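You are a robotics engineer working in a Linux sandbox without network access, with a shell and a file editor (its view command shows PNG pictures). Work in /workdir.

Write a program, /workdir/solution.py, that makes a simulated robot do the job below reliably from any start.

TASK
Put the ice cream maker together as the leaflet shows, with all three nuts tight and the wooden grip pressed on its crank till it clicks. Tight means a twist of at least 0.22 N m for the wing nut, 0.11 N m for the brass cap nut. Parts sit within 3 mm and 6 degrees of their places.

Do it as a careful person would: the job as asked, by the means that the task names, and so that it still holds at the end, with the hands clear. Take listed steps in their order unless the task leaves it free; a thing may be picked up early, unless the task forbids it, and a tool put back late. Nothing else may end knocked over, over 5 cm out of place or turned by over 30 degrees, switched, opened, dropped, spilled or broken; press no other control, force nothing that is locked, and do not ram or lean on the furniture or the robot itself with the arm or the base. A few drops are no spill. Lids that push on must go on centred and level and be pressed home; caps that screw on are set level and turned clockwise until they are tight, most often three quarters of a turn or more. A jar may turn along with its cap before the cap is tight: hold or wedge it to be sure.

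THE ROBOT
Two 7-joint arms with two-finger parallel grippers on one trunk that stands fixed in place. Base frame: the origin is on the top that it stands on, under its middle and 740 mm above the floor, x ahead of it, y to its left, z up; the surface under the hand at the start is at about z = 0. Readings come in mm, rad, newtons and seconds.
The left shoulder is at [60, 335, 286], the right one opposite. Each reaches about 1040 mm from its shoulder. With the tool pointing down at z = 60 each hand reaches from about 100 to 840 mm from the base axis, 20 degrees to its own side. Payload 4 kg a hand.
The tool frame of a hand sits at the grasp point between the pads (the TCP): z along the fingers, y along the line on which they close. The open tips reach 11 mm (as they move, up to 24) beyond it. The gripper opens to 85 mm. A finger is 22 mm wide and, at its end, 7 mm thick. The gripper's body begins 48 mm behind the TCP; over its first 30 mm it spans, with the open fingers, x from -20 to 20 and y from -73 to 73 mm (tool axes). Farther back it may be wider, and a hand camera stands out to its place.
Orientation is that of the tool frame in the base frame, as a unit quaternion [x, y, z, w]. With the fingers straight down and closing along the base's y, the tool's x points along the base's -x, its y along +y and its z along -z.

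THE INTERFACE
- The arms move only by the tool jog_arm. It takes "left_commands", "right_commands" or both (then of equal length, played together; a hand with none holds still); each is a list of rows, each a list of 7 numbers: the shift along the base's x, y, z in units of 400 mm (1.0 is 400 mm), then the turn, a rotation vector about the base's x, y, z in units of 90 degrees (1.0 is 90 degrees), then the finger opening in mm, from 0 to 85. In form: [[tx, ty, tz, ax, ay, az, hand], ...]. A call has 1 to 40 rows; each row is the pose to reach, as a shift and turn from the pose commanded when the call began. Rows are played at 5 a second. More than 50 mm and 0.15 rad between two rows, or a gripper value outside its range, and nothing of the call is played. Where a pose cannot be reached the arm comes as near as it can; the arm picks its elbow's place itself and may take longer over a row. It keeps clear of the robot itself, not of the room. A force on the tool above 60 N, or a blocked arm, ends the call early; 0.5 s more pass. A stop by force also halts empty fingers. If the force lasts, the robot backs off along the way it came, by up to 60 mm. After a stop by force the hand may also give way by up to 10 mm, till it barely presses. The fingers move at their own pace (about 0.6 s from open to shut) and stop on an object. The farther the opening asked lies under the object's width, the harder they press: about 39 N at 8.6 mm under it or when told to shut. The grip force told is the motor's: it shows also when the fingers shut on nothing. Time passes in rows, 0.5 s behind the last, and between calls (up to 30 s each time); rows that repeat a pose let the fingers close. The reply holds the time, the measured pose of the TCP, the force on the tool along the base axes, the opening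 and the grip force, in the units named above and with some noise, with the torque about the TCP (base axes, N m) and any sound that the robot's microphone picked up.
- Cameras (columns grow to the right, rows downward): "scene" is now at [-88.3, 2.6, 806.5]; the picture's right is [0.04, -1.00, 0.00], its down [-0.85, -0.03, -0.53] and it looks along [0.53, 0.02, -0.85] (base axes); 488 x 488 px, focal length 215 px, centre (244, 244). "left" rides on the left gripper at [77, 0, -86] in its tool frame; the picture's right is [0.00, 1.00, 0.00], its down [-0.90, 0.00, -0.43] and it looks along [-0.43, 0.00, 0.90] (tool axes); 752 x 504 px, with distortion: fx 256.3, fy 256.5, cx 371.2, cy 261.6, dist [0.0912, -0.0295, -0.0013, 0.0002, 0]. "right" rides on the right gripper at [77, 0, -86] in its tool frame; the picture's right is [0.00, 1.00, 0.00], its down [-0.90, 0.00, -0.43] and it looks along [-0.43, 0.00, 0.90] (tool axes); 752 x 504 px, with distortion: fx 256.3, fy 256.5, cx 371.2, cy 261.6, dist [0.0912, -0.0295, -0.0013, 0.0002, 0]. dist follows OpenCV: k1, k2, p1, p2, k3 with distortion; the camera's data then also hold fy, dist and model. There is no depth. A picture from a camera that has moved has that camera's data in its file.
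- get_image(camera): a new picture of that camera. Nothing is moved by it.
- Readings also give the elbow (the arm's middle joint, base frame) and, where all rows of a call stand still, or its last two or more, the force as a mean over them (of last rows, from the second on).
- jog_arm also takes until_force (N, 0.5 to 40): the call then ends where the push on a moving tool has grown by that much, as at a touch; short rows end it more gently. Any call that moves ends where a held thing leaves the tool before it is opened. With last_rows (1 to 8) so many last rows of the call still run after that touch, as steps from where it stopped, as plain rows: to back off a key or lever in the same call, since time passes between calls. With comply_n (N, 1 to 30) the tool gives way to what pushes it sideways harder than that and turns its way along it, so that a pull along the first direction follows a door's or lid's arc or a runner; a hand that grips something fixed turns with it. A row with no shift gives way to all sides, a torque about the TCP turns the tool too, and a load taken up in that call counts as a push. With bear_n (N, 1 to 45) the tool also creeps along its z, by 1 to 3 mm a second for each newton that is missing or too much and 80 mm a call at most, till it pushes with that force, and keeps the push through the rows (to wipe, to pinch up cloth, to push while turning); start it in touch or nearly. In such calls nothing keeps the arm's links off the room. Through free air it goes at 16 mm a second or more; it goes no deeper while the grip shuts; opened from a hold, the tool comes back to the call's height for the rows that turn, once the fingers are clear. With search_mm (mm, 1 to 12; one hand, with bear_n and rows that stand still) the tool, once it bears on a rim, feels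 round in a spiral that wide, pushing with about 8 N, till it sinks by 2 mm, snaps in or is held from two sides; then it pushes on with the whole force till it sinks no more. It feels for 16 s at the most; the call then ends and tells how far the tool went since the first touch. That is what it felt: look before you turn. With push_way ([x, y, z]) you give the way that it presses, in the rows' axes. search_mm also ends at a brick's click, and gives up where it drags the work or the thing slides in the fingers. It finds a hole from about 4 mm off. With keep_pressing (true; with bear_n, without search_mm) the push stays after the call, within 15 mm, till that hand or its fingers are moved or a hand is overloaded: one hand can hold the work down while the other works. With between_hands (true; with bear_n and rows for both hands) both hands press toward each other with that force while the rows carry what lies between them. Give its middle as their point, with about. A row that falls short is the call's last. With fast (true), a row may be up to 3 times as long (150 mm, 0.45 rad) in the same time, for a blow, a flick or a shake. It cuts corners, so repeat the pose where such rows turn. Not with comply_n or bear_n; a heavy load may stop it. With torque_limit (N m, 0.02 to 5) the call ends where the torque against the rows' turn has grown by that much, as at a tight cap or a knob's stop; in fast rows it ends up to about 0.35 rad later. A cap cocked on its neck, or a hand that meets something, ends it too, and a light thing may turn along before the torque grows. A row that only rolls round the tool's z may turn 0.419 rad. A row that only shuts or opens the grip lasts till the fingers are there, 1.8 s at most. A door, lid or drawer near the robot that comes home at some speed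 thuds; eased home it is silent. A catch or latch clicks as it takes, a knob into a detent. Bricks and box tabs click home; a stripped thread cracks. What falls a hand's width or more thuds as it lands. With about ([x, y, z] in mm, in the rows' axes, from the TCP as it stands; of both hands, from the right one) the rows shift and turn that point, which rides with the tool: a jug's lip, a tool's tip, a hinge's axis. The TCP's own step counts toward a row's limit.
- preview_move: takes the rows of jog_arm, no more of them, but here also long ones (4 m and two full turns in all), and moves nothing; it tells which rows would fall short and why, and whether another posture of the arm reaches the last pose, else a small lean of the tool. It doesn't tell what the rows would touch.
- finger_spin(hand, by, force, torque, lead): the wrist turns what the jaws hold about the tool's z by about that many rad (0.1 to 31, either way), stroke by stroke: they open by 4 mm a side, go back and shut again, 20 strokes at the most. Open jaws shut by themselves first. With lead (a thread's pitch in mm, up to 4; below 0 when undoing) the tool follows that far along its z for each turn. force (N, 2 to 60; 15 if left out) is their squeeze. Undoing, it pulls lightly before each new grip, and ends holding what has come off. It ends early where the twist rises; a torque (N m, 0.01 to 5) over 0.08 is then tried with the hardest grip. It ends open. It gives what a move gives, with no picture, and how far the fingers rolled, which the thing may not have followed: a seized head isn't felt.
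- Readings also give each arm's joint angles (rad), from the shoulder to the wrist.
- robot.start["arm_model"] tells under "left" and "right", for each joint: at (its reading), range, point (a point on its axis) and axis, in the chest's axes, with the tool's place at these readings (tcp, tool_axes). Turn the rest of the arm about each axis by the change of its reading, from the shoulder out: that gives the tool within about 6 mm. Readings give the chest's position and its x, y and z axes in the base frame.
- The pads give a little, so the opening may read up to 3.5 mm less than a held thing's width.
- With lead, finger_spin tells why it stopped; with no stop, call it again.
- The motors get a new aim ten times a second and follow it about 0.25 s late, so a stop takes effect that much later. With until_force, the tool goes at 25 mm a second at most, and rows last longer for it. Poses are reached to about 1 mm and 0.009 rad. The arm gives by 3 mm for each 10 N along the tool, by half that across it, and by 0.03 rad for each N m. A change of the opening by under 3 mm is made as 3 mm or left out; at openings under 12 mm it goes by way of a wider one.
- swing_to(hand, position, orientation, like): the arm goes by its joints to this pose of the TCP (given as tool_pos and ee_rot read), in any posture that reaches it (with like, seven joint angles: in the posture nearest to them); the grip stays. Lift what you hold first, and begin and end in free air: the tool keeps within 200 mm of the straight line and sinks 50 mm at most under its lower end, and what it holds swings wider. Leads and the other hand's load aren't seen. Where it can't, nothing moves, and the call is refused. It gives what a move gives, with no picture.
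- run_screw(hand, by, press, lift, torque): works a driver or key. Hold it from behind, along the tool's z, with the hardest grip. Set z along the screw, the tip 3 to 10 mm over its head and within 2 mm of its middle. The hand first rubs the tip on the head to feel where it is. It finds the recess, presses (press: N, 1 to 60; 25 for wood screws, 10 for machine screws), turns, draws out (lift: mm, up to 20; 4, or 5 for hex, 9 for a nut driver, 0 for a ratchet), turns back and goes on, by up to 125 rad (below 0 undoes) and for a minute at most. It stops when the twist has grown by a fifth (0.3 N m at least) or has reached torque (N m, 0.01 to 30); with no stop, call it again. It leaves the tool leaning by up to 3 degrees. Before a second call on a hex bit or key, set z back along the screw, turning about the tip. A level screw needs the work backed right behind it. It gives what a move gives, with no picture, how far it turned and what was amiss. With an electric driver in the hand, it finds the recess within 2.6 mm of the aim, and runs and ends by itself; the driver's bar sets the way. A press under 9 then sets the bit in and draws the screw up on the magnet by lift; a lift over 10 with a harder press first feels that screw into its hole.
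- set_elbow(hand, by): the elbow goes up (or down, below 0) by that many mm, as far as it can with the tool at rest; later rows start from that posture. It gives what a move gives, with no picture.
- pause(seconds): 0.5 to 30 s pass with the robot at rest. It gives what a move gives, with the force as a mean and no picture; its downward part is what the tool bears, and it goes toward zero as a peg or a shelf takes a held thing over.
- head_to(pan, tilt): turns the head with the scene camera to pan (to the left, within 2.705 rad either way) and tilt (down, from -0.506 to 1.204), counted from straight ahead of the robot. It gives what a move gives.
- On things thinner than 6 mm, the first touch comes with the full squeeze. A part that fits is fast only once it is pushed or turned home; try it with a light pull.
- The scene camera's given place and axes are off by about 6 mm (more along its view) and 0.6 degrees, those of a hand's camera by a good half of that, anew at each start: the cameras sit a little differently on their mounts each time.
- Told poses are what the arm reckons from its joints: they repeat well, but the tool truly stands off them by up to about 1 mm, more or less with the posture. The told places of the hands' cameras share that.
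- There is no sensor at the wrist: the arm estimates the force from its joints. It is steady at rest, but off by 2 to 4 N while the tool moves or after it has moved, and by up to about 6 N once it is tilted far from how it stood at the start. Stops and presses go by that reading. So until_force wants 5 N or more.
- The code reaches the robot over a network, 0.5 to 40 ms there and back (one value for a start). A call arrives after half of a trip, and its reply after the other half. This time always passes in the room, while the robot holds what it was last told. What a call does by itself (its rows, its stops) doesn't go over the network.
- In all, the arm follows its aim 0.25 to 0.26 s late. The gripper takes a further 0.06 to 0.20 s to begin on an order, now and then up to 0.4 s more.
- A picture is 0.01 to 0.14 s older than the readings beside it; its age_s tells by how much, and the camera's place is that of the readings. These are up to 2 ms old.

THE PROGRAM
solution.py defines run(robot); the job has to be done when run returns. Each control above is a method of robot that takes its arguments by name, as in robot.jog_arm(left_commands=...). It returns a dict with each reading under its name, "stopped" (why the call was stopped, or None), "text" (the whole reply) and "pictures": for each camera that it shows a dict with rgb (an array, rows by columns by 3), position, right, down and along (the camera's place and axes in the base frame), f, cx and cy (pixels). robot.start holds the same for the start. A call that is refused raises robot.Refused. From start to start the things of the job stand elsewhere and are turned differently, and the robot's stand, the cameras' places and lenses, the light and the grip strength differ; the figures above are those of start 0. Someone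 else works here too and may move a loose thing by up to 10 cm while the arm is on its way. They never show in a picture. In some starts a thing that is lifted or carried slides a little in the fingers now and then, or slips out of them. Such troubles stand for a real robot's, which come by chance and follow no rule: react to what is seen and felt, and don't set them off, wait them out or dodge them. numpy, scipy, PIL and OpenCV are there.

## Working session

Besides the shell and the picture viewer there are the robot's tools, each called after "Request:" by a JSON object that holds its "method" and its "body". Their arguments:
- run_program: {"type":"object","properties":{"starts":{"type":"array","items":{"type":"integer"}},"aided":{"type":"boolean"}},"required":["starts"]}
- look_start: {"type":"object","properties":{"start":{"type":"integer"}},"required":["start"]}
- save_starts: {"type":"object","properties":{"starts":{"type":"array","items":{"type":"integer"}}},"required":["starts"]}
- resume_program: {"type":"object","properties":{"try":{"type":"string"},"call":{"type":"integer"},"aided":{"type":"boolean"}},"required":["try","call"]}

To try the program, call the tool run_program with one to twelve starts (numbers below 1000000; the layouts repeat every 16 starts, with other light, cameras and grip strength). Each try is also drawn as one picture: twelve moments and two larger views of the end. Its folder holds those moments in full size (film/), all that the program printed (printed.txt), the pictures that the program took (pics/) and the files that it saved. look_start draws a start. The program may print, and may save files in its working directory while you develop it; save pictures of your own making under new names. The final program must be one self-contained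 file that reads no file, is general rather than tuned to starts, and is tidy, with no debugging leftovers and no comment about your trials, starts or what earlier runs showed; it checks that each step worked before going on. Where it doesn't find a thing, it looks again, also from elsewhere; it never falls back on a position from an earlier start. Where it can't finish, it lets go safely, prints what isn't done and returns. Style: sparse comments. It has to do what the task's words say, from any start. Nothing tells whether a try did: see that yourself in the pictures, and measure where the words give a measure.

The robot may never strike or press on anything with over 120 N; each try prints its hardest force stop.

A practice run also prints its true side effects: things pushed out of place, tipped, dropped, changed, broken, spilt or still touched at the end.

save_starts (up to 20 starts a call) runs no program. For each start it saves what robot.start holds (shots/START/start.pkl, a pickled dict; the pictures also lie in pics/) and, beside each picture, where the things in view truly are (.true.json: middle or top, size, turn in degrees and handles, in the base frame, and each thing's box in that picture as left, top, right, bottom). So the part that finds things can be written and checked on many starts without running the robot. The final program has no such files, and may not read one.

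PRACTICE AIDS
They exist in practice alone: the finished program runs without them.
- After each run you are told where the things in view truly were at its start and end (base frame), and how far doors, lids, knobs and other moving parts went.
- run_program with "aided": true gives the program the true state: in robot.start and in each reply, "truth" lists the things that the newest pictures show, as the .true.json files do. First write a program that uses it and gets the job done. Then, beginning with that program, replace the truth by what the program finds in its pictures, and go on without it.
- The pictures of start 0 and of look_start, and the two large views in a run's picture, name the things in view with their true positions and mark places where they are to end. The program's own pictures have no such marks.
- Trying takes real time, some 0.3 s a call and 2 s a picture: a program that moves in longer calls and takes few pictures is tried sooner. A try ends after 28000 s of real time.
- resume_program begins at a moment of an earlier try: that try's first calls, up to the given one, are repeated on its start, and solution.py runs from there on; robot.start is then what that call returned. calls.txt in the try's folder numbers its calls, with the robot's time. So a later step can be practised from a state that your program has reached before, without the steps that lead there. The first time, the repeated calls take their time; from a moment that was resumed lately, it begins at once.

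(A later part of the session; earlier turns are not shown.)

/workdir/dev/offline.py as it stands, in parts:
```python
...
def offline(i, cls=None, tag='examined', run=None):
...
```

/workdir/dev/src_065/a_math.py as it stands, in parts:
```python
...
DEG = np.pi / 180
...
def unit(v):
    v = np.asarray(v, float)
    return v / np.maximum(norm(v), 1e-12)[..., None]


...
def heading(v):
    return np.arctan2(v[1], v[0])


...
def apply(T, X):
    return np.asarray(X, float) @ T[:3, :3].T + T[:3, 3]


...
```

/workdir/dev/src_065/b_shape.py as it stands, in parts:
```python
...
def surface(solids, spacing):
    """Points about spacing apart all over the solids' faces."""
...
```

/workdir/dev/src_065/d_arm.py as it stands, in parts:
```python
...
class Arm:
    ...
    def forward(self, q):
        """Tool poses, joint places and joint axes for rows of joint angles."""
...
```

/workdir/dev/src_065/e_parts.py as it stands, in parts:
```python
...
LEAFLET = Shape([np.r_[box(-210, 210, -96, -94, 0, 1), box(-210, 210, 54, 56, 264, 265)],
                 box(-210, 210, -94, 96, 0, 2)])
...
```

```bash
cd /workdir && cat src/i_plan.py; grep -n "STAND\|KEEP_OUT\|LEAFLET\|leaflet" src/*.py
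```

```text
# ---------------------------------------------------------------- choosing grasps

BULGES = np.r_[np.concatenate(WRIST), box(-30, 30, -45, 45, -100, -58), box(-14, 14, -50, 50, -38, -22)]
BULGES = BULGES[ConvexHull(BULGES).vertices]
NARROW = 14
DETOUR = 3.0


class Access(NamedTuple):
    """How a hand gets to a grasp: with open fingers from behind, with the thing from above."""
    cost: float
    tool: np.ndarray
    opening: float
    lift: np.ndarray
    behind: np.ndarray
    above: np.ndarray


class Plan(NamedTuple):
    """One carry: to the part's seat if goals is None, else to one of the goals on the table."""
    cost: float
    hand: Hand
    grasp: np.ndarray
    pinch: Pinch
    goals: object


def awkwardness(hand, kind, poses, grasps, widths):
    """A quick estimate of the cost of each grasp (columns) with the thing at each pose (rows)."""
    R = poses[:, :3, :3].transpose(0, 2, 1)
    places, pointing = grasps[:, :3, 3] @ R + poses[:, None, :3, 3], grasps[:, :3, 2] @ R
    upward = np.einsum("pi,gij->pgj", poses[:, 2, :3], grasps[:, :3, :3])
    tips = (places[..., 2] + tip_reach(widths) * upward[..., 2] - 11 * np.abs(upward[..., 0])
            - (widths / 2 + 7.5) * np.abs(upward[..., 1]))
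    possible = (upward[..., 2] < 0.05) & (np.abs(upward[..., 1]) < 0.6) & (tips > kind.lowest(poses)[:, None] + 0.85)
    upward, places, pointing = upward[possible], places[possible], pointing[possible]
    lowest = places[:, 2] + (upward @ BULGES.T).min(1)
    cost = np.full(possible.shape, np.inf)
    cost[possible] = np.where(lowest > 7, hand.arm.strain(places, pointing), np.inf) + (
        (np.arccos(np.clip(-upward[:, 2], -1, 1)) / 0.9) ** 2 + (upward[:, 1] / 0.3) ** 2
        + np.maximum(20 - lowest, 0) / 8)
    return cost


def ranked(costs, count):
    """The indices of the lowest finite costs."""
    order = np.argsort(costs, None)[:count]
    return zip(*np.unravel_index(order[np.isfinite(costs.flat[order])], costs.shape))


class Planner(Cell):
    """Chooses how to take a part and where to put it down on the way."""

    def access(self, hand, thing, T, grasp, width, rise=None):
        """The way to the grasp with the thing at T: lying about, or in its seat if rise is given."""
        kind, tool = thing.kind, T @ grasp
        obstacles = self.obstacles(thing)
        if not is_clear(*carried(hand_balls(round(width)), tool), obstacles):
            return None
        way = [back(tool, share * STAND_OFF) for share in (0, 0.15, 0.4, 0.7, 1)]
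        loose, cost = self.obstacles(thing, *self.boards), np.inf
        for play, handicap in ((20, 0.0), (12, 0.7), (7, 3.0)):
            balls = carried(hand_balls(round(width + play)), way)
            if handicap < cost and is_clear(*balls, obstacles + [(kind.bulk, T)] * (hand.held is not thing)):
                for margin, price in ((2, 1.6), (7, 0.6)):
                    sunk = [(board.kind.shape, up(board.T, -margin)) for board in self.boards if board.T is not None]
                    handicap += price * (not is_clear(*balls, loose + sunk, margin))
                if handicap < cost:
                    cost, opening = handicap, round(width + play)
        if np.isinf(cost):
            return None
        lift = (rise or 50) * EZ
        if rise is None:
            load = np.r_[hand_balls(round(width)), kind.balls_at(inverse(grasp))]
            for aside in (0 * EZ, *ring(20, 0, 8), None):
                if aside is None:
                    cost += 5
                elif is_clear(*carried(load, [shifted(tool, k * (lift + aside)) for k in (0.3, 0.6, 1)]), loose):
                    lift = lift + aside
                    break
        for margin, price in ((40, 0), (NARROW, 4)):
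            found = hand.posture_for(tool, obstacles, ([way[-1]], [shifted(tool, lift)]), margin)
            if found:
                return Access(cost + price + 0.5 * hand.arm.cost(np.array(found)).max(), tool, opening, lift, *found[1:])
        return None

    def low_way(self, hand, thing, grasp, width, q, put):
        """The corners of a straight carry close over the table, from the posture q to above the access, or None."""
        A, B, obstacles = hand.arm.tool_at(q), hand.arm.tool_at(put.above), self.obstacles(thing)
        load = np.r_[hand_balls(round(width)), thing.kind.balls_at(inverse(grasp))]
        for corners, line in (([B], (A, B)), ([up(A, 45), up(B, 45), B], (up(A, 45), up(B, 45)))):
            if is_clear(*carried(load + [0, 0, 0, 8], along_line(*line, 10)), obstacles):
                return corners if hand.glides(q, [*corners, put.tool, back(put.tool, STAND_OFF)], obstacles) else None
        return None

    def spot_costs(self, thing, X):
        """How far these places fall short of being level, roomy and within easy reach."""
        floors, reach = self.floors(X), min(thing.kind.radius, 60) + 12
        room = depth_within(self.table, X) - thing.kind.radius
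        cost = np.where(room > 40, 2 * np.maximum(1 - room / 140, 0) ** 2, np.inf)
        cost += np.min([((norm(X - hand.arm.shoulder) - 580) / 200) ** 2 for hand in self.hands], 0)
        for aside in ring(0.7 * reach + 8, 0, 12):
            cost[self.floors(X + aside) != floors] = np.inf
        for shape, T in self.obstacles(thing):
            skin = apply(T, np.concatenate(shape.skins))
            skin = skin[skin[:, 2] > (9.5 if shape.solids[0] is SLAB else 0)]
            room = cKDTree(skin[:, :2]).query(X[:, :2])[0] - reach
            cost += np.where(room > 10, 3 * np.maximum(1 - room / (50 + min(skin[:, 2].max(), 150)), 0) ** 2, np.inf)
        return cost

    def free_spots(self, thing, T, count=5):
        """Good places for the thing, as points on the table or on a board, with their costs."""
        X = grid(np.arange(200.0, 720, 15), np.arange(-420.0, 520, 15), [0])
        X[:, 2] = self.floors(X)
        cost, spots = self.spot_costs(thing, X), []
        cost += norm((X - T[:3, 3])[:, :2]) / 150
        if thing.kind.rolls:
            cost += X[:, 2] / 10 + np.maximum(240 - depth_within(self.table, X), 0) / 60
        while len(spots) < count and np.isfinite(cost.min()):
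            spots.append((X[cost.argmin()], cost.min()))
            cost[norm(X - spots[-1][0]) < 90] = np.inf
        return spots

    def stopovers(self, thing, T, share=1.0, more=()):
        """Poses to let go of the thing in, those it then comes to rest in, and their costs.

        Upright ones come first, then ones lying about like T. The hand turns it only that share of the way.
        """
        kind, now = thing.kind, T[2, :3]
        lying = [rest for rest in sum(kind.rests, []) if abs(rest[2]) < 0.1]
        side = kind.nearest(lying, now) if lying else now
        turns = [(side, EZ)] * (kind is not dasher_kind)
        if lying and (now[2] < 0.9 or abs(kind.rests[0][0][2]) < 0.1):
            turns.append((now, side))
        spots, balls = self.free_spots(thing, T), kind.balls_at(np.eye(4), 10)
        for start, end in turns + [(way, way) for way in more]:
            found = []
            for (spot, cost), yaw in itertools.product(spots, np.arange(24) * 15 * DEG):
                poses = [shifted(kind.resting(way, yaw, spot[2]), spot * [1, 1, 0])
                         for way in (unit(start + share * (end - start)), end)]
                if is_clear(*carried(balls, up(poses[1], 13)), self.obstacles(thing)):
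                    found.append((*poses, cost + 2 * kind.rolls * max(gap(poses[0], T)[1] - 1.5, 0)))
            if found:
                yield [np.array(column) for column in zip(*found)]

    def within_grasp(self, thing, T):
        grasps, pinches = thing.kind.grasps
        widths = np.array([pinch.width for pinch in pinches])
        costs = np.array([awkwardness(hand, thing.kind, T[None], grasps, widths)[0] for hand in self.hands])
        return any(self.access(self.hands[h], thing, T, grasps[k], widths[k]) for h, k in ranked(costs, 8))

    def pushes(self, thing):
        """Shifts for which the thing has a free run, those that bring it best into the open first."""
        kind, obstacles = thing.kind, self.obstacles(thing)
        body = kind.balls_at(up(thing.T, 1), -1)
        shifts = np.array([shift for length in (30, 55, 85, 120, 170) for shift in ring(length, 0, 24)
                           if depth_within(self.table, thing.middle + shift) > kind.radius + 40
                           and is_clear(*carried(body, along_line(np.eye(4), pose(shift), 8)), obstacles)]).reshape(-1, 3)
        X = thing.middle + shifts
        tall = np.concatenate([apply(T, skin) for shape, T in obstacles for skin in shape.skins])
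        room = cKDTree(tall[(tall[:, 2] > 25) & (tall[:, 2] < 250), :2]).query(X[:, :2])[0] - kind.radius
        costs = np.minimum(self.spot_costs(thing, X), 6) + norm(shifts) / 50 + np.maximum(50 - room, 0) / 5
        return shifts[np.argsort(costs + [8 * (not self.within_grasp(thing, shifted(thing.T, shift))) for shift in shifts])]

    def push_plan(self, thing):
        """How shut fingers can push the thing into the open: hand, posture to come from, start and end."""
        kind, obstacles, fingers = thing.kind, self.obstacles(thing), hand_balls(0)
        for shift, lean, yaw, height in itertools.product(
                self.pushes(thing), (0, 20, -20, 35, -35, 50, -50), (2, 6, 0, 4, 1, 3, 5, 7), (2, 10.5)):
            T = tool_down(thing.middle, heading(shift) + yaw * np.pi / 4, lean * DEG)
            T = shifted(T, -tip_reach(0) * T[:3, 2] * [1, 1, 0])
            T = up(T, max(kind.lowest(thing.T), 0) + height - np.min(apply(T, fingers[:, :3])[:, 2] - fingers[:, 3]))
            starts = (shifted(T, -unit(shift) * far) for far in np.arange(0, kind.radius + 30, 4))
            start = next((U for U in starts if is_clear(*carried(fingers, U), [(kind.bulk, thing.T)], 4)), T)
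            if start is T or not is_clear(*carried(fingers + [0, 0, 0, 1], start), obstacles):
                continue
            end, behind = shifted(start, shift + 5 * unit(shift)), back(start, STAND_OFF)
            way = [*along_line(start, behind, 15), *along_line(start, end, 10)]
            if is_clear(*carried(fingers + [0, 0, 0, 1], way), obstacles):
                for hand in sorted(self.hands, key=lambda hand: norm(thing.middle - hand.arm.shoulder)):
                    found = hand.posture_for(start, obstacles, ([behind], [end, back(end, STAND_OFF)]), NARROW)
                    if found:
                        return hand, found[1], start, end
        return None

    def seats(self, thing):
        """The poses in the machine that are open to the part."""
        poses = self.pail.T @ SEATS[thing.kind].places
        for other in self.about(thing):
            if other.kind is thing.kind and other.built_in:
                poses = poses[norm(poses[:, :3, 3] - other.T[:3, 3]) > 50]
        return poses

    def plan(self, thing, regrasp_cost, aside=False):
        """The first carry of the cheapest way from where the thing lies to its seat, or None.

        With aside it is one that ends on the table. What cannot be turned right over is tipped and let fall.
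        """
        if thing.kind.folds == 0 and abs(thing.T[2, 2]) < 0.98:
            thing.T = thing.T @ upright(0, heading(thing.T[2, :3]) - np.pi / 2)
        shares = (1, 0.67, 0.4) if thing.T[2, 2] < 0.5 else (1,)
        return next(filter(None, (self.cheapest(thing, regrasp_cost, aside, share) for share in shares)), None)

    def cheapest(self, thing, regrasp_cost, aside, share):
        seat, (grasps, pinches) = SEATS[thing.kind], thing.kind.grasps
        own, widths = np.array([(pinch.cost, pinch.width) for pinch in pinches]).T
        allowed = np.array([seat.allows(grasp, pinch) for grasp, pinch in zip(grasps, pinches)])

        def estimate(poses):
            return np.array([awkwardness(hand, thing.kind, poses, grasps, widths) for hand in self.hands])

        # By hand, goal and grasp: the cost from setting the thing down there on, and from taking it up there on.
        goals = rests = self.seats(thing)
        onward, seats = estimate(goals) + np.where(allowed, 0, np.inf), len(goals)
        again = np.zeros_like(onward)
        for poses, ends, costs in self.stopovers(thing, thing.T, share):
            there = estimate(poses)
            taken = (there if share == 1 else estimate(ends)) + own + onward.min(1, keepdims=True)
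            rest = taken.min((0, 2)) + 0.5 * costs + regrasp_cost
            onward, again = np.hstack([onward, there + rest[:, None]]), np.hstack([again, taken])
            goals, rests = np.r_[goals, poses], np.r_[rests, ends]
        onward[:, :seats * aside] = np.inf

        @functools.cache
        def retaking(j):
            """What taking it up again at this goal costs beyond the estimate."""
            for h, k in ranked(again[:, j], 8):
                way = self.access(self.hands[h], thing, rests[j], grasps[k], widths[k])
                if way:
                    return way.cost + again[h, j, k] - again[:, j].min()
            return np.inf

        first = estimate(thing.T[None])[:, 0] + own
        for hand, grasp in thing.failed_grasps:
            first[self.hands.index(hand)] += 1.2 * (np.sum(grasps[:, :3, :3] * grasp[:3, :3], (1, 2)) > 2.85)
        best = Plan(np.inf, None, None, None, None)
        for h, k in ranked(first + onward.min(1), 500):
            if first[h, k] + onward[h, :, k].min() + 0.6 > best.cost:
                break
            hand = self.hands[h]
            pick = self.access(hand, thing, thing.T, grasps[k], widths[k])
            order = [j for j, in ranked(onward[h, :, k], 40)] if pick else []
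            for j in order:
                cost = first[h, k] + pick.cost + onward[h, j, k]
                if cost + 0.3 > best.cost:
                    break
                put = self.access(hand, thing, goals[j], grasps[k], widths[k], seat.rise if j < seats else None)
                cost += np.inf if put is None else put.cost + (0 if j < seats else retaking(j))
                if cost < best.cost and j >= seats:
                    cost += DETOUR * (not self.low_way(hand, thing, grasps[k], widths[k], pick.above, put))
                if cost < best.cost:
                    spots = None if j < seats else goals[[j, *[i for i in order if i >= seats]]]
                    best = Plan(cost, hand, grasps[k], pinches[k], spots)
        return best if best.hand else None
src/e_parts.py:45:LEAFLET = Shape([np.r_[box(-210, 210, -96, -94, 0, 1), box(-210, 210, 54, 56, 264, 265)],
src/e_parts.py:49:STAND = Shape([lathe((44, 0), (44, 85), sides=16), box(-135, 74, -25, 25, 80, 110),
src/e_parts.py:53:KEEP_OUT = Shape([box(-170, -30, -70, 70, 680, 860), box(-600, -135, -5, 5, 80, 860)])
src/e_parts.py:166:leaflet_kind = Kind(
src/e_parts.py:167:    "leaflet", LEAFLET,
src/e_parts.py:170:    folds=1, floor=0, bulk=Shape([LEAFLET.points]))
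src/g_hand.py:5:STAND_OFF = 65.0
src/g_hand.py:74:        robot = [(STAND, np.eye(4)), self.other.as_obstacle(), (Shape(self.as_obstacle()[0].solids[:2]), np.eye(4))]
src/g_hand.py:241:        self.line(back(self.tool, STAND_OFF), step=15)
src/h_cell.py:32:            pail_kind, leaflet_kind, can_kind, lid_kind, frame_kind, *board_kinds, crank_kind, dasher_kind,
src/h_cell.py:34:        (self.pail, self.leaflet, self.can, self.lid, self.frame, *self.boards, self.crank, self.dasher,
src/h_cell.py:42:        found = [(t.kind.bulk, t.T) for t in self.about(*without)] + [(STAND, np.eye(4)), (KEEP_OUT, np.eye(4))]
src/h_cell.py:43:        return found + [(UNSEEN, np.eye(4))] * (self.pail.T is None or self.leaflet.T is None)
src/h_cell.py:107:        robot = [(STAND, np.eye(4))] + [hand.as_obstacle() for hand in self.hands]
src/h_cell.py:177:        for thing in self.about(*without, self.leaflet, *self.boards):
src/h_cell.py:199:                                 for shape, U in [(STAND, np.eye(4)), *self.occluders(thing)]], 0).mean()
src/i_plan.py:62:        way = [back(tool, share * STAND_OFF) for share in (0, 0.15, 0.4, 0.7, 1)]
src/i_plan.py:95:                return corners if hand.glides(q, [*corners, put.tool, back(put.tool, STAND_OFF)], obstacles) else None
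src/i_plan.py:179:            end, behind = shifted(start, shift + 5 * unit(shift)), back(start, STAND_OFF)
src/i_plan.py:183:                    found = hand.posture_for(start, obstacles, ([behind], [end, back(end, STAND_OFF)]), NARROW)
src/j_carry.py:42:            far, angle = gap(back(way.tool, STAND_OFF), hand.tool) if way else (np.inf, 0)
src/j_carry.py:47:            hand.move(back(way.tool, STAND_OFF))
src/k_fit.py:173:            if hand.reach(up(above(yaw), STAND_OFF)):
src/k_fit.py:176:                if gap(up(above(yaw), STAND_OFF), hand.tool)[0] > 12:
src/k_fit.py:237:                found = hand.posture_for(T, obstacles, ([back(T, STAND_OFF)],))
src/l_job.py:6:    """The leaflet's steps."""
src/l_job.py:14:        wanted = [self.pail, self.leaflet] if self.calibrated else [t for t in self.things if t not in self.boards]
src/l_job.py:130:        hand.line(back(hand.tool, STAND_OFF), step=15)
```

```bash
cd /workdir && grep -h "NEAR\|LEAF" runs/071_start1005/log.txt | cut -c1-200 | head -30; grep -c NEAR runs/071_start*/log.txt; sed -n 40,56p src/e_parts.py; cat dev/job.py; cat dev/offline.py
```

```text
  1    1s LEAF [401.0, -454.0, 133.0]
233  493s NEAR right jog_arm link (np.int64(0), np.int64(10)) 76 [0.4, 1.33, -0.84, 1.2, -0.13, 1.27, 2.05]
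237  497s NEAR right jog_arm link (np.int64(0), np.int64(11)) 70 [0.42, 1.4, -0.82, 1.17, -0.11, 1.26, 2.08]
238  500s NEAR right jog_arm link (np.int64(0), np.int64(11)) 69 [0.43, 1.42, -0.81, 1.16, -0.1, 1.26, 2.09]
240  503s NEAR right jog_arm link (np.int64(0), np.int64(11)) 67 [0.39, 1.4, -0.81, 1.02, -0.09, 1.44, 2.08]
269  560s LEAF [403.0, -457.0, 133.0]
runs/071_start1005/log.txt:4
runs/071_start1006/log.txt:0
runs/071_start1036/log.txt:4
runs/071_start1053/log.txt:0
runs/071_start276/log.txt:5
runs/071_start282/log.txt:0
             [ring(8, 48.6)], [ring(4.5, 0, 16)])
SLAB = box(-120, 120, -150, 150, 0, 8)
LABEL = np.array([(-42, -149, 8), (42, -149, 8), (42, -136, 8), (-42, -136, 8)], float)
CAN_BOARD = Shape([SLAB, lathe((40, 8), (40, 19), at=(0, -74))], [LABEL])
FRAME_BOARD = Shape([SLAB, box(-114, -61, -76, -64, 8, 18), box(-114, -61, 64, 76, 8, 18)], [LABEL])
LEAFLET = Shape([np.r_[box(-210, 210, -96, -94, 0, 1), box(-210, 210, 54, 56, 264, 265)],
                 box(-210, 210, -94, 96, 0, 2)])

# The robot's column and the posts of its arms.
STAND = Shape([lathe((44, 0), (44, 85), sides=16), box(-135, 74, -25, 25, 80, 110),
               rod(np.array([0, 0, 120]), np.array([-110, 0, 700]), 22),
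               *[lathe((47, 0), (47, 160), (55, 260), (55, 335), sides=16, at=(60, y)) for y in (-330, 330)]])
# The head, and a wall that keeps each arm from reaching round behind the column.
KEEP_OUT = Shape([box(-170, -30, -70, 70, 680, 860), box(-600, -135, -5, 5, 80, 860)])


def staves(profile, count):

def _located(r, c, t, v, *a):
    if t.T is not None: snap(v, [(t.kind.shape, t.T)], 'loc_' + t.kind.name); return fmt(t.T) + ' sup %.2f like %.2f' % (support(t.kind.shape, t.T, [v], c.occluders(t)), likeness(t.kind, t.T, [v], c.occluders(t)))
watch(Fitter, 'locate', _located)
watch(Fitter, 'find_pail', lambda r, c, v: (snap(v, [(PAIL, c.pail.T)], 'pail'), fmt(c.pail.T))[1])
watch(globals(), 'pin_top', lambda r, v, p, radius, w: (snap(v, [(Shape([lathe((radius + 1.5, -0.1), (radius + 1.5, 0))]), pose(r))], 'pin'), '%s from %s eye %s' % (r, r - p, v.eye - r))[1])
watch(globals(), 'shaft_end', lambda r, v, m, o: (snap(v, [(Shape([lathe((3.6, -0.1), (3.6, 0))]), pose(r))], 'shaft'), '%s' % (r - m))[1])
watch(Fitter, 'feed', lambda r, c, h, *a: 'held at ' + fmt(h.part))
watch(Job, 'free')
watch(Fitter, 'bracing', lambda r, c: '%s %s' % (r[0].side, r[1] / DEG))
_route = Hand.route
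def route(h, a, b):
    t = time.process_time(); r = _route(h, a, b); t = time.process_time() - t
    if h.held is not None or t > 2 or len(r) > 2: log('ROUTE', h.side, h.held and h.held.kind.name, [round(h.arm.tool_at(q)[2, 3]) for q in (a, *r, b)], '%.1fs' % t)
    return r
Hand.route = route
watch(Carrier, 'bring', lambda r, c, h, *a: 'LOW q %s' % h.q)
def truths(*names):
    if 'truth' in PX.start:
        log('   TRUTH', [(t['name'].split()[-1], *t['centre'], t.get('yaw'), t.get('tilt')) for t in PX.get_image(camera='scene')['truth'] if t['centre'][2] > 60 and 'leaflet' not in t['name'] and 'toaster' not in t['name']])
def yaws(tag):
    if 'truth' in PX.start:
        seen = {t['name'].split()[-2]+t['name'].split()[-1] if ' ' in t['name'] else t['name']: (t['yaw'], t['tilt']) for cam in ('scene', 'left', 'right') for t in PX.get_image(camera=cam)['truth'] if t['name'] in ('dasher', 'crank arm', 'brass cap nut', 'cross frame')}
        log('   YAWS', tag, seen)
watch(Fitter, "screw", lambda r, c, h, n, **k: yaws('screwed') if n is c.cap else '')
watch(Fitter, 'locate_crank', lambda r, c, v: yaws('before'))
def run(robot):
    c = make(Job, robot); first = 0 if TAG0 is None else 1 + int(TAG0[1:]) if TAG0[0] == 's' and TAG0[1:].isdigit() else 1
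    if TAG0 in ('survey', 'examined') and c.pail.T[1, 1] < 0: c.pail.T = c.pail.T @ upright(0, np.pi)
    PX.job = c; steps = c.steps(); manage = c.manage
    def managed(name, step):
        k = [s[0] for s in steps].index(name); log('=====', k, name)
        def logged():
            try: step()
            except Trouble as e: log('!!!!! TROUBLE', e); raise
            except Exception: log('!!!!! CRASH', traceback.format_exc()[-900:]); raise
        r = manage(name, logged); truths(); k == 8 and yaws('after'); save_state(c, 's%d' % k)
        return r
    c.manage = managed; c.steps = lambda: steps[first:globals().get('LAST', 10) + 1]
    try: c.assemble()
    except Exception: log(traceback.format_exc()[-900:]); print(traceback.format_exc()[-300:])
    import resource; log('END cpu %.0f mem %.0f' % (time.process_time(), resource.getrusage(resource.RUSAGE_SELF).ru_maxrss / 1024))
exec(open('/workdir/dev/lib.py').read())
TRUE = {'pail': 'ice cream pail', 'can': 'cream can', 'dasher': 'dasher', 'lid': 'can lid', 'frame': 'cross frame', 'crank': 'crank arm', 'cap nut': 'brass cap nut', 'grip': 'crank grip', 'wing nut': 'wing nut', 'board': 'ice cream parts board', 'leaflet': 'ice cream maker leaflet'}
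class Fake:
    class Refused(Exception): pass
def rundir(i): return glob.glob(f'/workdir/runs/01[45]_start{16 + i % 16}')[0]
def offline(i, cls=None, tag='examined', run=None):
    state = pickle.load(open((run or rundir(i)) + f'/state_{tag}.pkl', 'rb'))
    r = Fake(); r.start = {**pickle.load(open(f'/workdir/shots/{16 + i % 16}/start.pkl', 'rb')), **state['start']}
    job = (cls or Cell)(r); job.table, job.calibrated = state['table'], True
    for t, x in zip(job.things, state['things']): t.T, t.built_in = x
    for h, x in zip(job.hands, state['hands']):
        h.told_mount, h.mount, h.tint = x[:3]; T = h.arm.forward(h.home[None])[0][0]
        job.reply.update({h.side + '_tool_pos': T[:3, 3], h.side + '_ee_rot': Rotation.from_matrix(T[:3, :3]).as_quat(), h.side + '_joint angles': h.home})
    return job
def run_views(c, run, upto=None):
    """views of the survey, from the run's pictures"""
    out = []; scene = None
    for f in sorted(glob.glob(run + '/pics/*.png')):
        side = f[:-4].split('_')[-1]
        if f.split('/')[-1].startswith('000'): continue
        p = json.load(open(f[:-3] + 'json')); p['rgb'] = cv2.imread(f)[..., ::-1].copy()
        if side == 'scene':
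            scene = View(p, told_camera(p), robot=[(STAND, np.eye(4))] + [h.as_obstacle() for h in c.hands]); scene.tint = table_tint([scene]); break
        out.append(c.hands[side == 'right'].view_of(p))
    return out, scene
def vload(run, name):
    z = pickle.load(open(glob.glob(f'/workdir/runs/{run}/{name}*.pkl')[0], 'rb'))
    return View(z[0], z[1], z[2], z[5], [(STAND, np.eye(4))], z[3]), z[4]
```

```bash
cd /workdir && cat src/j_carry.py; cat src/b_shape.py
```

```text
# ---------------------------------------------------------------- taking and carrying parts

def fit_in_fingers(shape, T, view, pinch, place, variance, swing):
    """Fits a held thing, which can slide, swing and roll between the pads; gives support and pose.

    The pinch is expected at place in the tool frame, with that variance.
    """
    hold = inverse(view.tool) @ T
    ways, scale = axes(EY, hold[:3, 2] + 1e-3 * EZ), np.linalg.inv(np.linalg.cholesky(variance))

    def prior(U):
        H = inverse(view.tool) @ U
        return np.r_[scale @ (apply(H, pinch.point) - place),
                     rotvec_of(H @ inverse(hold)) @ ways / [swing / 2, 0.02, swing]]

    T = refine(shape, T, [view], prior)
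    return support(shape, T, [view]), T


class Carrier(Planner):
    """Takes parts, checks how they sit in the fingers, and puts them down."""

    def pick(self, thing, plan, views):
        """Takes the thing and lifts it; tells whether it is in the fingers."""
        kind, hand, grasp, pinch = thing.kind, plan.hand, plan.grasp, plan.pinch
        way = self.access(hand, thing, thing.T, grasp, pinch.width)
        hand.other.park()
        hand.jaws(way.opening)
        hand.travel(way.behind)
        for _ in range(3):
            hand.jaws(way.opening)
            view, others = hand.look(), self.occluders(thing)
            self.notice(view, thing)
            if support(kind.shape, pinpoint(kind, thing.T, [view], others), [view], others) < PLAIN:
                views = self.study(thing, [*views, view])
            if not views:
                return False
            thing.T = pinpoint(kind, thing.T, [view], others)
            way = self.access(hand, thing, thing.T, grasp, pinch.width)
            far, angle = gap(back(way.tool, STAND_OFF), hand.tool) if way else (np.inf, 0)
            if far > 30 or angle > 0.3:
                return False
            if far < 7 and way.opening == hand.opening:
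                break
            hand.move(back(way.tool, STAND_OFF))
        hand.move(back(way.tool, 25), within=1.5)
        hand.release_opening = way.opening
        touched = not self.close_in(hand, thing, view) or hand.line(thing.T @ grasp, step=3, rest=2, until_force=8)
        if not touched:
            hand.jaws(0)
        if touched or not pinch.width - 4.5 < max(hand.width, 0.1) < pinch.width + 3 or hand.width < 1:
            self.let_go(hand)
            return False
        hold = inverse(hand.tool) @ thing.T
        across = hold[:3, :3] @ pinch.way
        hold = turned(hold, np.cross(across, EY * np.sign(across[1])), apply(hold, pinch.point))
        hand.held, hand.hold, hand.pinch = thing, shifted(hold, -apply(hold, pinch.point) * EY), pinch
        thing.T = None
        self.lift(hand, way.lift)
        self.check_hold(hand)
        return True

    def lift(self, hand, way):
        """Raises the held part; near the table's edge it is first carried inwards, low down."""
        depths = -(self.table[:, :2] @ hand.part[:2, 3] + self.table[:, 2])
        inward = np.r_[np.minimum(depths - 130, 0) @ self.table[:, :2], 0]
        low, obstacles = shifted(hand.tool, 0.45 * way), [*self.obstacles(), hand.other.as_obstacle()]
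        for share in (1, 0.7, 0.4) if norm(inward) > 20 else ():
            T = shifted(hand.tool, way + share * inward)
            q = hand.arm.follow(hand.q, T)
            if q is not None and hand.line_clear(low, T, obstacles, 10) and hand.links_clear(q, obstacles):
                hand.line(low, step=12)
                return hand.line(T, step=15)
        return hand.line(shifted(hand.tool, way), step=12)

    def close_in(self, hand, thing, before):
        """A last look at a small thing, for far out the arm's own reckoning of height is a little off."""
        kind, T, others = thing.kind, thing.T, self.occluders(thing)
        if kind.radius > 60:
            return True
        view = hand.look()
        free = refine(kind.shape, T, [before, view], near(T, np.array([5, 5, 2]), np.array([0.004, 0.004, 0.1])), others)
        thing.T = pinpoint(kind, free if free[2, 3] < T[2, 3] else T, [view], others)
        return support(kind.shape, thing.T, [view], others) > 0.7 * support(kind.shape, T, [before], others)

    def let_go(self, hand):
        if hand.held is not None:
            hand.held.T, hand.held = hand.part, None
        hand.withdraw(hand.release_opening)

    def feel_hold(self, hand):
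        name = hand.held.kind.name
        if hand.width < 1:
            hand.held = None
            raise Trouble(f"the {name} slipped out of the fingers")
        if hand.width < hand.pinch.width - 8:
            hand.pinch = hand.pinch._replace(width=hand.width)
            raise Trouble(f"the {name} has slid and hangs by a thin place")

    def check_hold(self, hand):
        """Measures how the part sits in the fingers; gives the picture."""
        view = hand.look()
        kind, pinch = hand.held.kind, hand.pinch
        self.feel_hold(hand)
        T, place = view.tool @ hand.hold, apply(hand.hold, pinch.point)
        firm, steady = np.diag([1.0, 0.25, 0.02]), min(kind.radius / 1000, 0.05)
        shifts = grid(np.arange(-10, 10.1), [0], np.arange(-8, 14.1)) @ view.tool[:3, :3].T
        angles = np.arange(-0.7, 0.7, np.clip(3 / kind.radius, 2 * DEG, 4 * DEG))
        fits = []
        for roll in (0, 0.15, -0.15, 0.3, -0.3) if kind.folds else (0,):
            starts = [turned(T @ upright(0, roll), angle * view.tool[:3, 1], apply(T, pinch.point)) for angle in angles]
            slid = sorted((slide(kind.shape, start, [view], shifts) for start in starts), key=lambda item: -item[0])
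            for _, start in slid[:4]:
                there = apply(inverse(view.tool) @ start, pinch.point)
                fits.append(fit_in_fingers(kind.shape, start, view, pinch, there, np.diag([16, 0.25, 16]), 0.4))
            score, free = max(fits, key=lambda item: item[0])
            if score > 0.82:
                break
        # A shift along the line of sight hardly shows: likeliest is none, then a slide down or out of the fingers.
        downward = view.tool[2, :3] * [1, 0, 1]
        sliding = firm / 3 + 16 * (np.outer(downward, downward) + np.outer(EZ, EZ))
        unturned = shifted(T, apply(free, pinch.point) - apply(T, pinch.point))
        for start, variance, bonus in ((T, firm, 0.09), (unturned, sliding, 0.05), (free, sliding, 0.02)):
            score, fit = fit_in_fingers(kind.shape, start, view, pinch, place, variance, steady)
            if start is not T or norm(apply(fit, pinch.point) - apply(T, pinch.point)) < 1.4:
                fits.append((score + bonus, fit))
        slides = np.array([apply(inverse(view.tool) @ fit, pinch.point) for _, fit in fits]) - place
        doubts = 0.003 * norm(slides) + 0.012 * np.maximum(-slides[:, 2] - 2, 0)
        score, fit = fits[np.argmax([score for score, _ in fits] - doubts)]
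        hand.hold, hand.sure = inverse(view.tool) @ kind.twin(fit, T), score > 0.67
        return view

    def bring(self, hand, goals, rise=None):
        """Carries the held thing to above the handiest of the goals; gives that goal."""
        thing, grasp, width = hand.held, inverse(hand.hold), hand.pinch.width
        costs = awkwardness(hand, thing.kind, goals, grasp[None], np.array([width]))[:, 0]
        costs = np.minimum(costs, 30) + (rise is None) * np.arange(len(goals)) ** 0.2
        options = [(np.inf, None, None, None)]
        for j in np.argsort(costs):
            if costs[j] >= options[0][0]:
                break
            way = self.access(hand, thing, goals[j], grasp, width, rise)
            if way:
                corners = None if rise else self.low_way(hand, thing, grasp, width, hand.q, way)
                options.append((costs[j] + way.cost + DETOUR * (not rise and not corners), goals[j], way, corners))
                options.sort(key=lambda option: option[0])
        _, goal, way, corners = options[0]
        if way is None:
            raise Trouble(f"no way to bring the {thing.kind.name} there")
        hand.release_opening = way.opening
        for T in corners or ():
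            hand.move(T, step=20, within=6)
        if not corners:
            hand.travel(way.above)
        return goal

    def set_down(self, hand, goals):
        def clearing(goal):
            """The goal, raised where the finger tips would stand out below the part."""
            X, radius = carried(hand_balls(round(hand.pinch.width)), goal @ inverse(hand.hold))
            return up(goal, np.clip(hand.held.kind.lowest(goal) + 0.05 - np.min(X[..., 2] - radius), 0, 15))

        goal = self.bring(hand, np.array([clearing(goal) for goal in goals]))
        self.check_hold(hand)
        tool = goal @ inverse(hand.hold)
        hand.move(up(tool, 45))
        if not hand.line(up(tool, 10), step=5, until_force=8):
            hand.line(up(tool, -0.8), step=1.5, rest=2, until_force=6)
        self.let_go(hand)

    def make_room(self, thing, moved):
        """Pushes the thing into the open, or else carries off a neighbour that has not been moved yet."""
        push = self.push_plan(thing)
        if push:
            hand, posture, start, end = push
            hand.other.park()
            hand.jaws(0)
            hand.travel(posture)
            hand.move(back(start, 25), within=1.5)
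            if not hand.line(start, step=3, until_force=8):
                hand.line(end, step=4, until_force=10)
                thing.T = shifted(thing.T, (hand.tool - start)[:3, 3] * [0.85, 0.85, 0])
            hand.line(shifted(hand.tool, 5 * unit((start - end)[:3, 3])), step=5)
            hand.withdraw(0)
            return
        beside = [t for t in self.about(thing, *moved) if t.kind in SEATS and not t.built_in
                  and norm(t.middle - thing.middle) < t.kind.radius + thing.kind.radius + 70]
        if not beside:
            raise Trouble(f"no way to take hold of the {thing.kind.name}")
        moved.append(min(beside, key=lambda t: norm(t.middle - thing.middle)))
        self.fetch(moved[-1], [thing, *moved])

    def fetch(self, thing, moved=None):
        """Gets the part into a hand, held so that it can go to its seat.

        When room is being made, moved lists the parts concerned, and this one only goes to a free spot.
        """
        aside, moved = moved is not None, moved or []
        for attempt in range(8):
            views = self.examine(thing)
            plan = self.plan(thing, 3 + 0.5 * attempt, aside)
            if plan is None:
                self.make_room(thing, moved)
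                continue
            thing.failed_grasps.append((plan.hand, plan.grasp))
            if self.pick(thing, plan, views):
                if plan.goals is not None:
                    self.set_down(plan.hand, plan.goals)
                    thing.failed_grasps.pop()
                if plan.goals is None or aside:
                    return plan.hand
        raise Trouble(f"the {thing.kind.name} is not to be had")

# ---------------------------------------------------------------- shapes

def ring(radius, z, sides=32, at=(0, 0)):
    a = np.arange(sides) * 2 * np.pi / sides
    r = radius * (1 + (np.pi / sides) ** 2 / 3)
    return np.c_[at[0] + r * np.cos(a), at[1] + r * np.sin(a), np.full(sides, z)]


def lathe(*profile, sides=32, at=(0, 0)):
    return np.concatenate([ring(r, z, sides, at) for r, z in profile])


def box(x0, x1, y0, y1, z0, z1):
    return grid([x0, x1], [y0, y1], [z0, z1]).astype(float)


class Shape:
    """A union of convex solids, with outlines drawn on faces that look up (marks) or down."""

    def __init__(self, solids, marks=(), undersides=()):
        self.solids = solids
        self.points = np.concatenate(solids)
        self.bounds = [(s.min(0), s.max(0)) for s in (self.points, *solids)]
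        self.middle = sum(self.bounds[0]) / 2
        self.planes, edges = [], []
        for solid in solids:
            hull = ConvexHull(solid)
            normals = hull.equations[:, :3]
            self.planes.append(np.unique(hull.equations.round(5), axis=0))
            for i, (corners, others) in enumerate(zip(hull.simplices, hull.neighbors)):
                for k, j in enumerate(others):
                    if j > i and normals[i] @ normals[j] < 0.9999:
                        a, b = solid[np.delete(corners, k)]
                        edges.append([a, b, normals[i], normals[j]])
        for loops, facing in ((marks, EZ), (undersides, -EZ)):
            for loop in loops:
                edges += [[a, b, facing, 0 * EZ] for a, b in zip(loop, np.roll(loop, 1, 0))]
        self.a, self.b, self.n1, self.n2 = np.array(edges).transpose(1, 0, 2)
        self.sharp = np.sum(self.n1 * self.n2, 1) < 0.6

    def skins(self):
        return [np.r_[solid, surface([solid], 40)] for solid in self.solids]

    def meets(self, X, radius):
        """Whether any of the balls about these points touches the shape."""
        def within(low, high):
            k = np.all((X + radius[:, None] > low) & (X - radius[:, None] < high), 1)
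            return X[k], radius[k]

        X, radius = within(*self.bounds[0])
        for planes, bounds in zip(self.planes, self.bounds[1:]) if len(X) else ():
            Y, r = within(*bounds)
            if np.any((Y @ planes[:, :3].T + planes[:, 3]).max(1) < r):
                return True
        return False

    def hides(self, X, eye, shrink=0.3):
        """Which of the points lie behind or within a solid, seen from eye."""
        hidden = np.zeros(len(X), bool)
        sight = unit(X - eye)
        for planes, (low, high) in zip(self.planes, self.bounds[1:]):
            to_middle = (low + high) / 2 - eye
            if not np.any(to_middle @ to_middle - (sight @ to_middle) ** 2 < norm(high - low) ** 2 / 4):
                continue
            here = X @ planes[:, :3].T + planes[:, 3] + shrink
            slope = (planes[:, :3] @ eye + planes[:, 3] + shrink) - here
            t = -here / np.where(np.abs(slope) < 1e-9, 1e-9, slope)
            enter = np.where(slope < 0, t, 0).max(1)
            leave = np.where(slope >= 0, t, 1).min(1)
            hidden |= np.maximum(enter, 0) < np.minimum(leave, 1)
        return hidden

    def outline(self, eye, step):
        """Points about step apart on the edges that show from eye, and their directions."""
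        sight = unit(eye - (self.a + self.b) / 2)
        f1, f2 = np.sum(sight * self.n1, 1), np.sum(sight * self.n2, 1)
        shown = np.flatnonzero((f1 * f2 < 0) | self.sharp & (np.maximum(f1, f2) > 0.1))
        along = self.b[shown] - self.a[shown]
        length = norm(np.cross(along, sight[shown]))
        ends = np.cumsum(length)
        if len(ends) == 0 or ends[-1] < step:
            return np.zeros((0, 3)), np.zeros((0, 3))
        s = np.arange(step / 2, ends[-1], step)
        k = np.searchsorted(ends, s)
        X = self.b[shown][k] - along[k] * ((ends[k] - s) / length[k])[:, None]
        free = ~self.hides(X, eye)
        return X[free], unit(along[k][free])


def surface(solids, spacing):
    """Points about spacing apart all over the solids' faces."""
    found = list(solids)
    for solid in solids:
        for corners in solid[ConvexHull(solid).simplices]:
            n = int(norm(corners - np.roll(corners, 1, 0)).max() / spacing * 1.5) + 1
            share = grid(*[np.linspace(0, 1, n + 1)] * 2)
            found.append(corners[0] + share[share.sum(1) < 1.001] @ (corners[1:] - corners[0]))
    found = np.concatenate(found)
    return found[np.unique(np.round(found / spacing), axis=0, return_index=True)[1]]


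def rod(a, b, radius):
    along = pose(a, axes(b - a, [0.3, 0.5, 0.8]))
    return apply(along, lathe((radius, -radius), (radius, norm(b - a) + radius), sides=8))


def tip_reach(width):
    """How far the finger tips stand out beyond the TCP at this opening."""
    return np.sqrt(57.15 ** 2 - (width / 2 - 4.9) ** 2) - 32.2


@functools.cache
def gripper_shape(width):
    y, z = width / 2, tip_reach(width)
    half = [box(-11, 11, y, y + 7.5, z - 38, z),
            box(-8, 8, y + 6, y + 14, z - 46, z - 14),
            np.r_[box(-19, 19, y, y + 13, z - 52, z - 39), box(-19, 19, 6, 20, -84, -74)],
            np.r_[box(-14, 14, y + 10, y + 32, z - 58, z - 43), box(-14, 14, 20, 30 + y, -92, -80)]]
    return Shape(half + [s * [1, -1, 1] for s in half]
                 + [box(-11, 11, -16, 16, -90, -48), box(-30, 30, -40, 40, -100, -58)])


WRIST = [box(60, 100, -15, 15, -124, -81), box(30, 70, -10, 10, -125, -100), box(-57, -30, -17, 17, -128, -90),
         box(0, 85, -45, 45, -170, -140), lathe((38, -75), (45, -170), sides=12)]


@functools.cache
def hand_balls(width):
    """Balls (x, y, z, radius) that cover the hand at this opening, with a margin."""
    solids = gripper_shape(width).solids
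    groups = ((solids[0:8:4], 5, 0.8), (solids[1:8:4], 7, 2.5), (solids[2:4] + solids[6:] + WRIST, 16, 7))
    balls = []
    for group, spacing, radius in groups:
        X = np.concatenate([surface(group, spacing), *group])
        balls.append(np.c_[X, np.full(len(X), radius)])
    return np.concatenate(balls)
```

```bash
cd /workdir && grep -h "NEAR\|LEAF" runs/071_start276/log.txt runs/071_start1036/log.txt | cut -c1-200; grep -n "NEAR" -B12 -A3 dev/*.py | head -50; cat > /tmp/t1.py <<'E'
exec(open('/workdir/dev/offline.py').read())
for n, qs in ((1005, [[0.4, 1.33, -0.84, 1.2, -0.13, 1.27, 2.05],[0.42, 1.4, -0.82, 1.17, -0.11, 1.26, 2.08],[0.43, 1.42, -0.81, 1.16, -0.1, 1.26, 2.09],[0.39, 1.4, -0.81, 1.02, -0.09, 1.44, 2.08]]), (276, [[-0.03,1.41,-0.93,1.44,0,1,2]]), (1036, [[-0.28,1.33,0.03,0.28,0,1,2]])):
    c = offline(n, Job, 's3', glob.glob(f'/workdir/runs/071_start{n}')[0]); h = c.hands[1]
    print(n, 'leaflet', c.leaflet.T[:3,3].round(), heading(c.leaflet.T[:3,0])/DEG, 'shoulder', h.arm.shoulder.round())
    print(apply(c.leaflet.T, LEAFLET.solids[0][8:]).round())
    S = apply(c.leaflet.T, surface(LEAFLET.solids, 4))
    for q in qs:
        T, J, W = h.arm.forward(np.array([q])); J, W = J[0], W[0]
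        along = unit(W[2]) * np.sign(W[2] @ (J[3]-J[1])); lat = W[1]; nn = np.cross(along, lat)
        loc = (S - J[2]) @ np.c_[along, lat, nn]
        d = np.hypot(loc[:,1], loc[:,2]) + 1000*((loc[:,0] < -215) | (loc[:,0] > 215))
        k = d.argmin(); print(q, 'J3', J[2].round(), 'elbow', J[3].round(), 'closest', S[k].round(), 'along/lat/n', loc[k].round(), 'lat', lat.round(2), 'n', nn.round(2))
E
python3 /tmp/t1.py
```

```text
  1    1s LEAF [376.0, -483.0, 133.0]
368  871s NEAR right jog_arm link (np.int64(0), np.int64(8)) 59 [-0.04, 1.34, -0.95, 1.46, -0.2, 0.73, 1.88]
372  875s NEAR right jog_arm link (np.int64(0), np.int64(8)) 52 [-0.03, 1.41, -0.93, 1.44, -0.18, 0.7, 1.91]
373  878s NEAR right jog_arm link (np.int64(0), np.int64(8)) 54 [-0.03, 1.4, -0.93, 1.42, -0.17, 0.72, 1.91]
375  881s NEAR right jog_arm link (np.int64(0), np.int64(8)) 56 [-0.13, 1.33, -0.94, 1.41, -0.16, 0.84, 1.9]
376  883s NEAR right jog_arm link (np.int64(0), np.int64(7)) 77 [-0.15, 1.14, -1.0, 1.42, -0.21, 0.94, 1.77]
386  909s LEAF [378.0, -484.0, 133.0]
  1    1s LEAF [388.0, -464.0, 133.0]
845 2144s NEAR right swing_to link (np.int64(0), np.int64(10)) 60 [-0.28, 1.33, 0.03, 0.28, -0.35, 1.82, -0.85]
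848 2146s NEAR right jog_arm link (np.int64(0), np.int64(9)) 64 [-0.27, 1.3, 0.02, 0.49, -0.35, 1.66, -0.81]
852 2150s NEAR right jog_arm link (np.int64(0), np.int64(9)) 64 [-0.26, 1.29, 0.02, 0.57, -0.34, 1.58, -0.79]
854 2154s NEAR right jog_arm link (np.int64(0), np.int64(8)) 70 [-0.26, 1.24, 0.02, 0.53, -0.34, 1.67, -0.82]
dev/harness.py-11-            try: o = getattr(s.r, name)(**kw)
dev/harness.py-12-            except s.Refused as e: log('REFUSED', name, e); raise
dev/harness.py-13-            if name == 'swing_to' and (o['stopped'] or np.abs(np.array(kw['like']) - o[kw['hand'] + '_joint angles']).max() > 0.3): log('SWING', o[kw['hand'] + '_joint angles'], np.round(kw['like'], 2).tolist(), np.round(kw['position']))
dev/harness.py-14-            s.n += 1; s.t = o.get('time', s.t)
dev/harness.py-15-            leaf = [t['centre'] for t in o.get('truth', ()) if 'leaflet' in t['name']]
dev/harness.py-16-            if leaf and leaf[0] != getattr(s, 'leaf', None): s.leaf = leaf[0]; log('LEAF', leaf[0])
dev/harness.py-17-            if s.job is not None and s.job.leaflet.T is not None and name in ('jog_arm', 'swing_to', 'finger_spin'):
dev/harness.py-18-                for h in s.job.hands:
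dev/harness.py-19-                    q = np.array(o[h.side + '_joint angles'])
dev/harness.py-20-                    if norm(q - s.q.get(h.side, 0)) > 0.02:
dev/harness.py-21-                        s.q[h.side] = q; P = np.r_[[h.arm.shoulder], h.arm.links(q[None])[0]]; X = P[:-1, None] + np.linspace(0, 1, 15)[:, None] * np.diff(P, axis=0)[:, None]
dev/harness.py-22-                        d = cKDTree(apply(s.job.leaflet.T, s.job.leaflet.kind.skin)).query(X)[0]
dev/harness.py:23:                        if d.min() < 80: log('NEAR', h.side, name, 'link', np.unravel_index(d.argmin(), d.shape), round(d.min()), np.round(q, 2).tolist())
dev/harness.py-24-            extra = {k: v for k, v in o.items() if not any(x in k for x in ('tool_pos', 'ee_rot', 'wrist_force', '_moment', '_width', 'grasp_force', 'joint', 'elbow', 'chest', 'head', 'truth', 'pictures', 'text', 'time', 'stopped', 'mean force', 'taken', 'stops so far'))}
dev/harness.py-25-            if name not in ('get_image', 'preview_move') and (extra or o['stopped'] or len(kw) > 1 and name == 'jog_arm'):
dev/harness.py-26-                h = kw.get('hand') or ('left' if 'left_commands' in kw else 'right')
1005 leaflet [ 401. -454.    0.] 126.57360897046782 shoulder [  60. -330.  286.]
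[[ 482. -655.  264.]
 [ 482. -655.  265.]
 [ 480. -656.  264.]
 [ 480. -656.  265.]
 [ 232. -318.  264.]
 [ 232. -318.  265.]
 [ 230. -319.  264.]
 [ 230. -319.  265.]]
[0.4, 1.33, -0.84, 1.2, -0.13, 1.27, 2.05] J3 [ 253. -261.  336.] elbow [ 438. -178.  391.] closest [ 231. -318.  265.] along/lat/n [-58. -44. -59.] lat [-0.39  0.92  0.  ] n [-0.22 -0.09  0.97]
[0.42, 1.4, -0.82, 1.17, -0.11, 1.26, 2.08] J3 [ 254. -256.  322.] elbow [ 441. -168.  362.] closest [ 231. -318.  265.] along/lat/n [-56. -47. -48.] lat [-0.41  0.91  0.  ] n [-0.16 -0.07  0.99]
[0.43, 1.42, -0.81, 1.16, -0.1, 1.26, 2.09] J3 [ 254. -254.  317.] elbow [ 441. -164.  354.] closest [ 231. -318.  265.] along/lat/n [-55. -49. -45.] lat [-0.42  0.91  0.  ] n [-0.14 -0.06  0.99]
[0.39, 1.4, -0.81, 1.02, -0.09, 1.44, 2.08] J3 [ 256. -262.  322.] elbow [ 446. -179.  362.] closest [ 231. -318.  265.] along/lat/n [-54. -42. -48.] lat [-0.38  0.92  0.  ] n [-0.16 -0.06  0.99]
276 leaflet [ 375. -482.    0.] 134.80627138733695 shoulder [  60. -330.  286.]
[[ 484. -669.  265.]
 [ 484. -669.  266.]
 [ 483. -670.  265.]
 [ 483. -670.  266.]
 [ 188. -371.  263.]
 [ 188. -371.  264.]
 [ 187. -372.  263.]
 [ 187. -372.  264.]]
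[-0.03, 1.41, -0.93, 1.44, 0, 1, 2] J3 [ 267. -348.  320.] elbow [ 474. -350.  358.] closest [ 187. -372.  264.] along/lat/n [-87. -26. -42.] lat [0.03 1.   0.  ] n [-0.16  0.    0.99]
1036 leaflet [ 387. -464.    0.] 133.43816936071545 shoulder [  60. -330.  286.]
[[ 492. -654.  264.]
 [ 492. -654.  265.]
 [ 491. -655.  264.]
 [ 491. -655.  265.]
 [ 203. -349.  264.]
 [ 203. -349.  265.]
 [ 202. -350.  264.]
 [ 202. -350.  265.]]
[-0.28, 1.33, 0.03, 0.28, 0, 1, 2] J3 [ 253. -398.  336.] elbow [ 451. -448.  386.] closest [ 216. -362.  265.] along/lat/n [-61.  24. -58.] lat [0.28 0.96 0.  ] n [-0.23  0.07  0.97]
```

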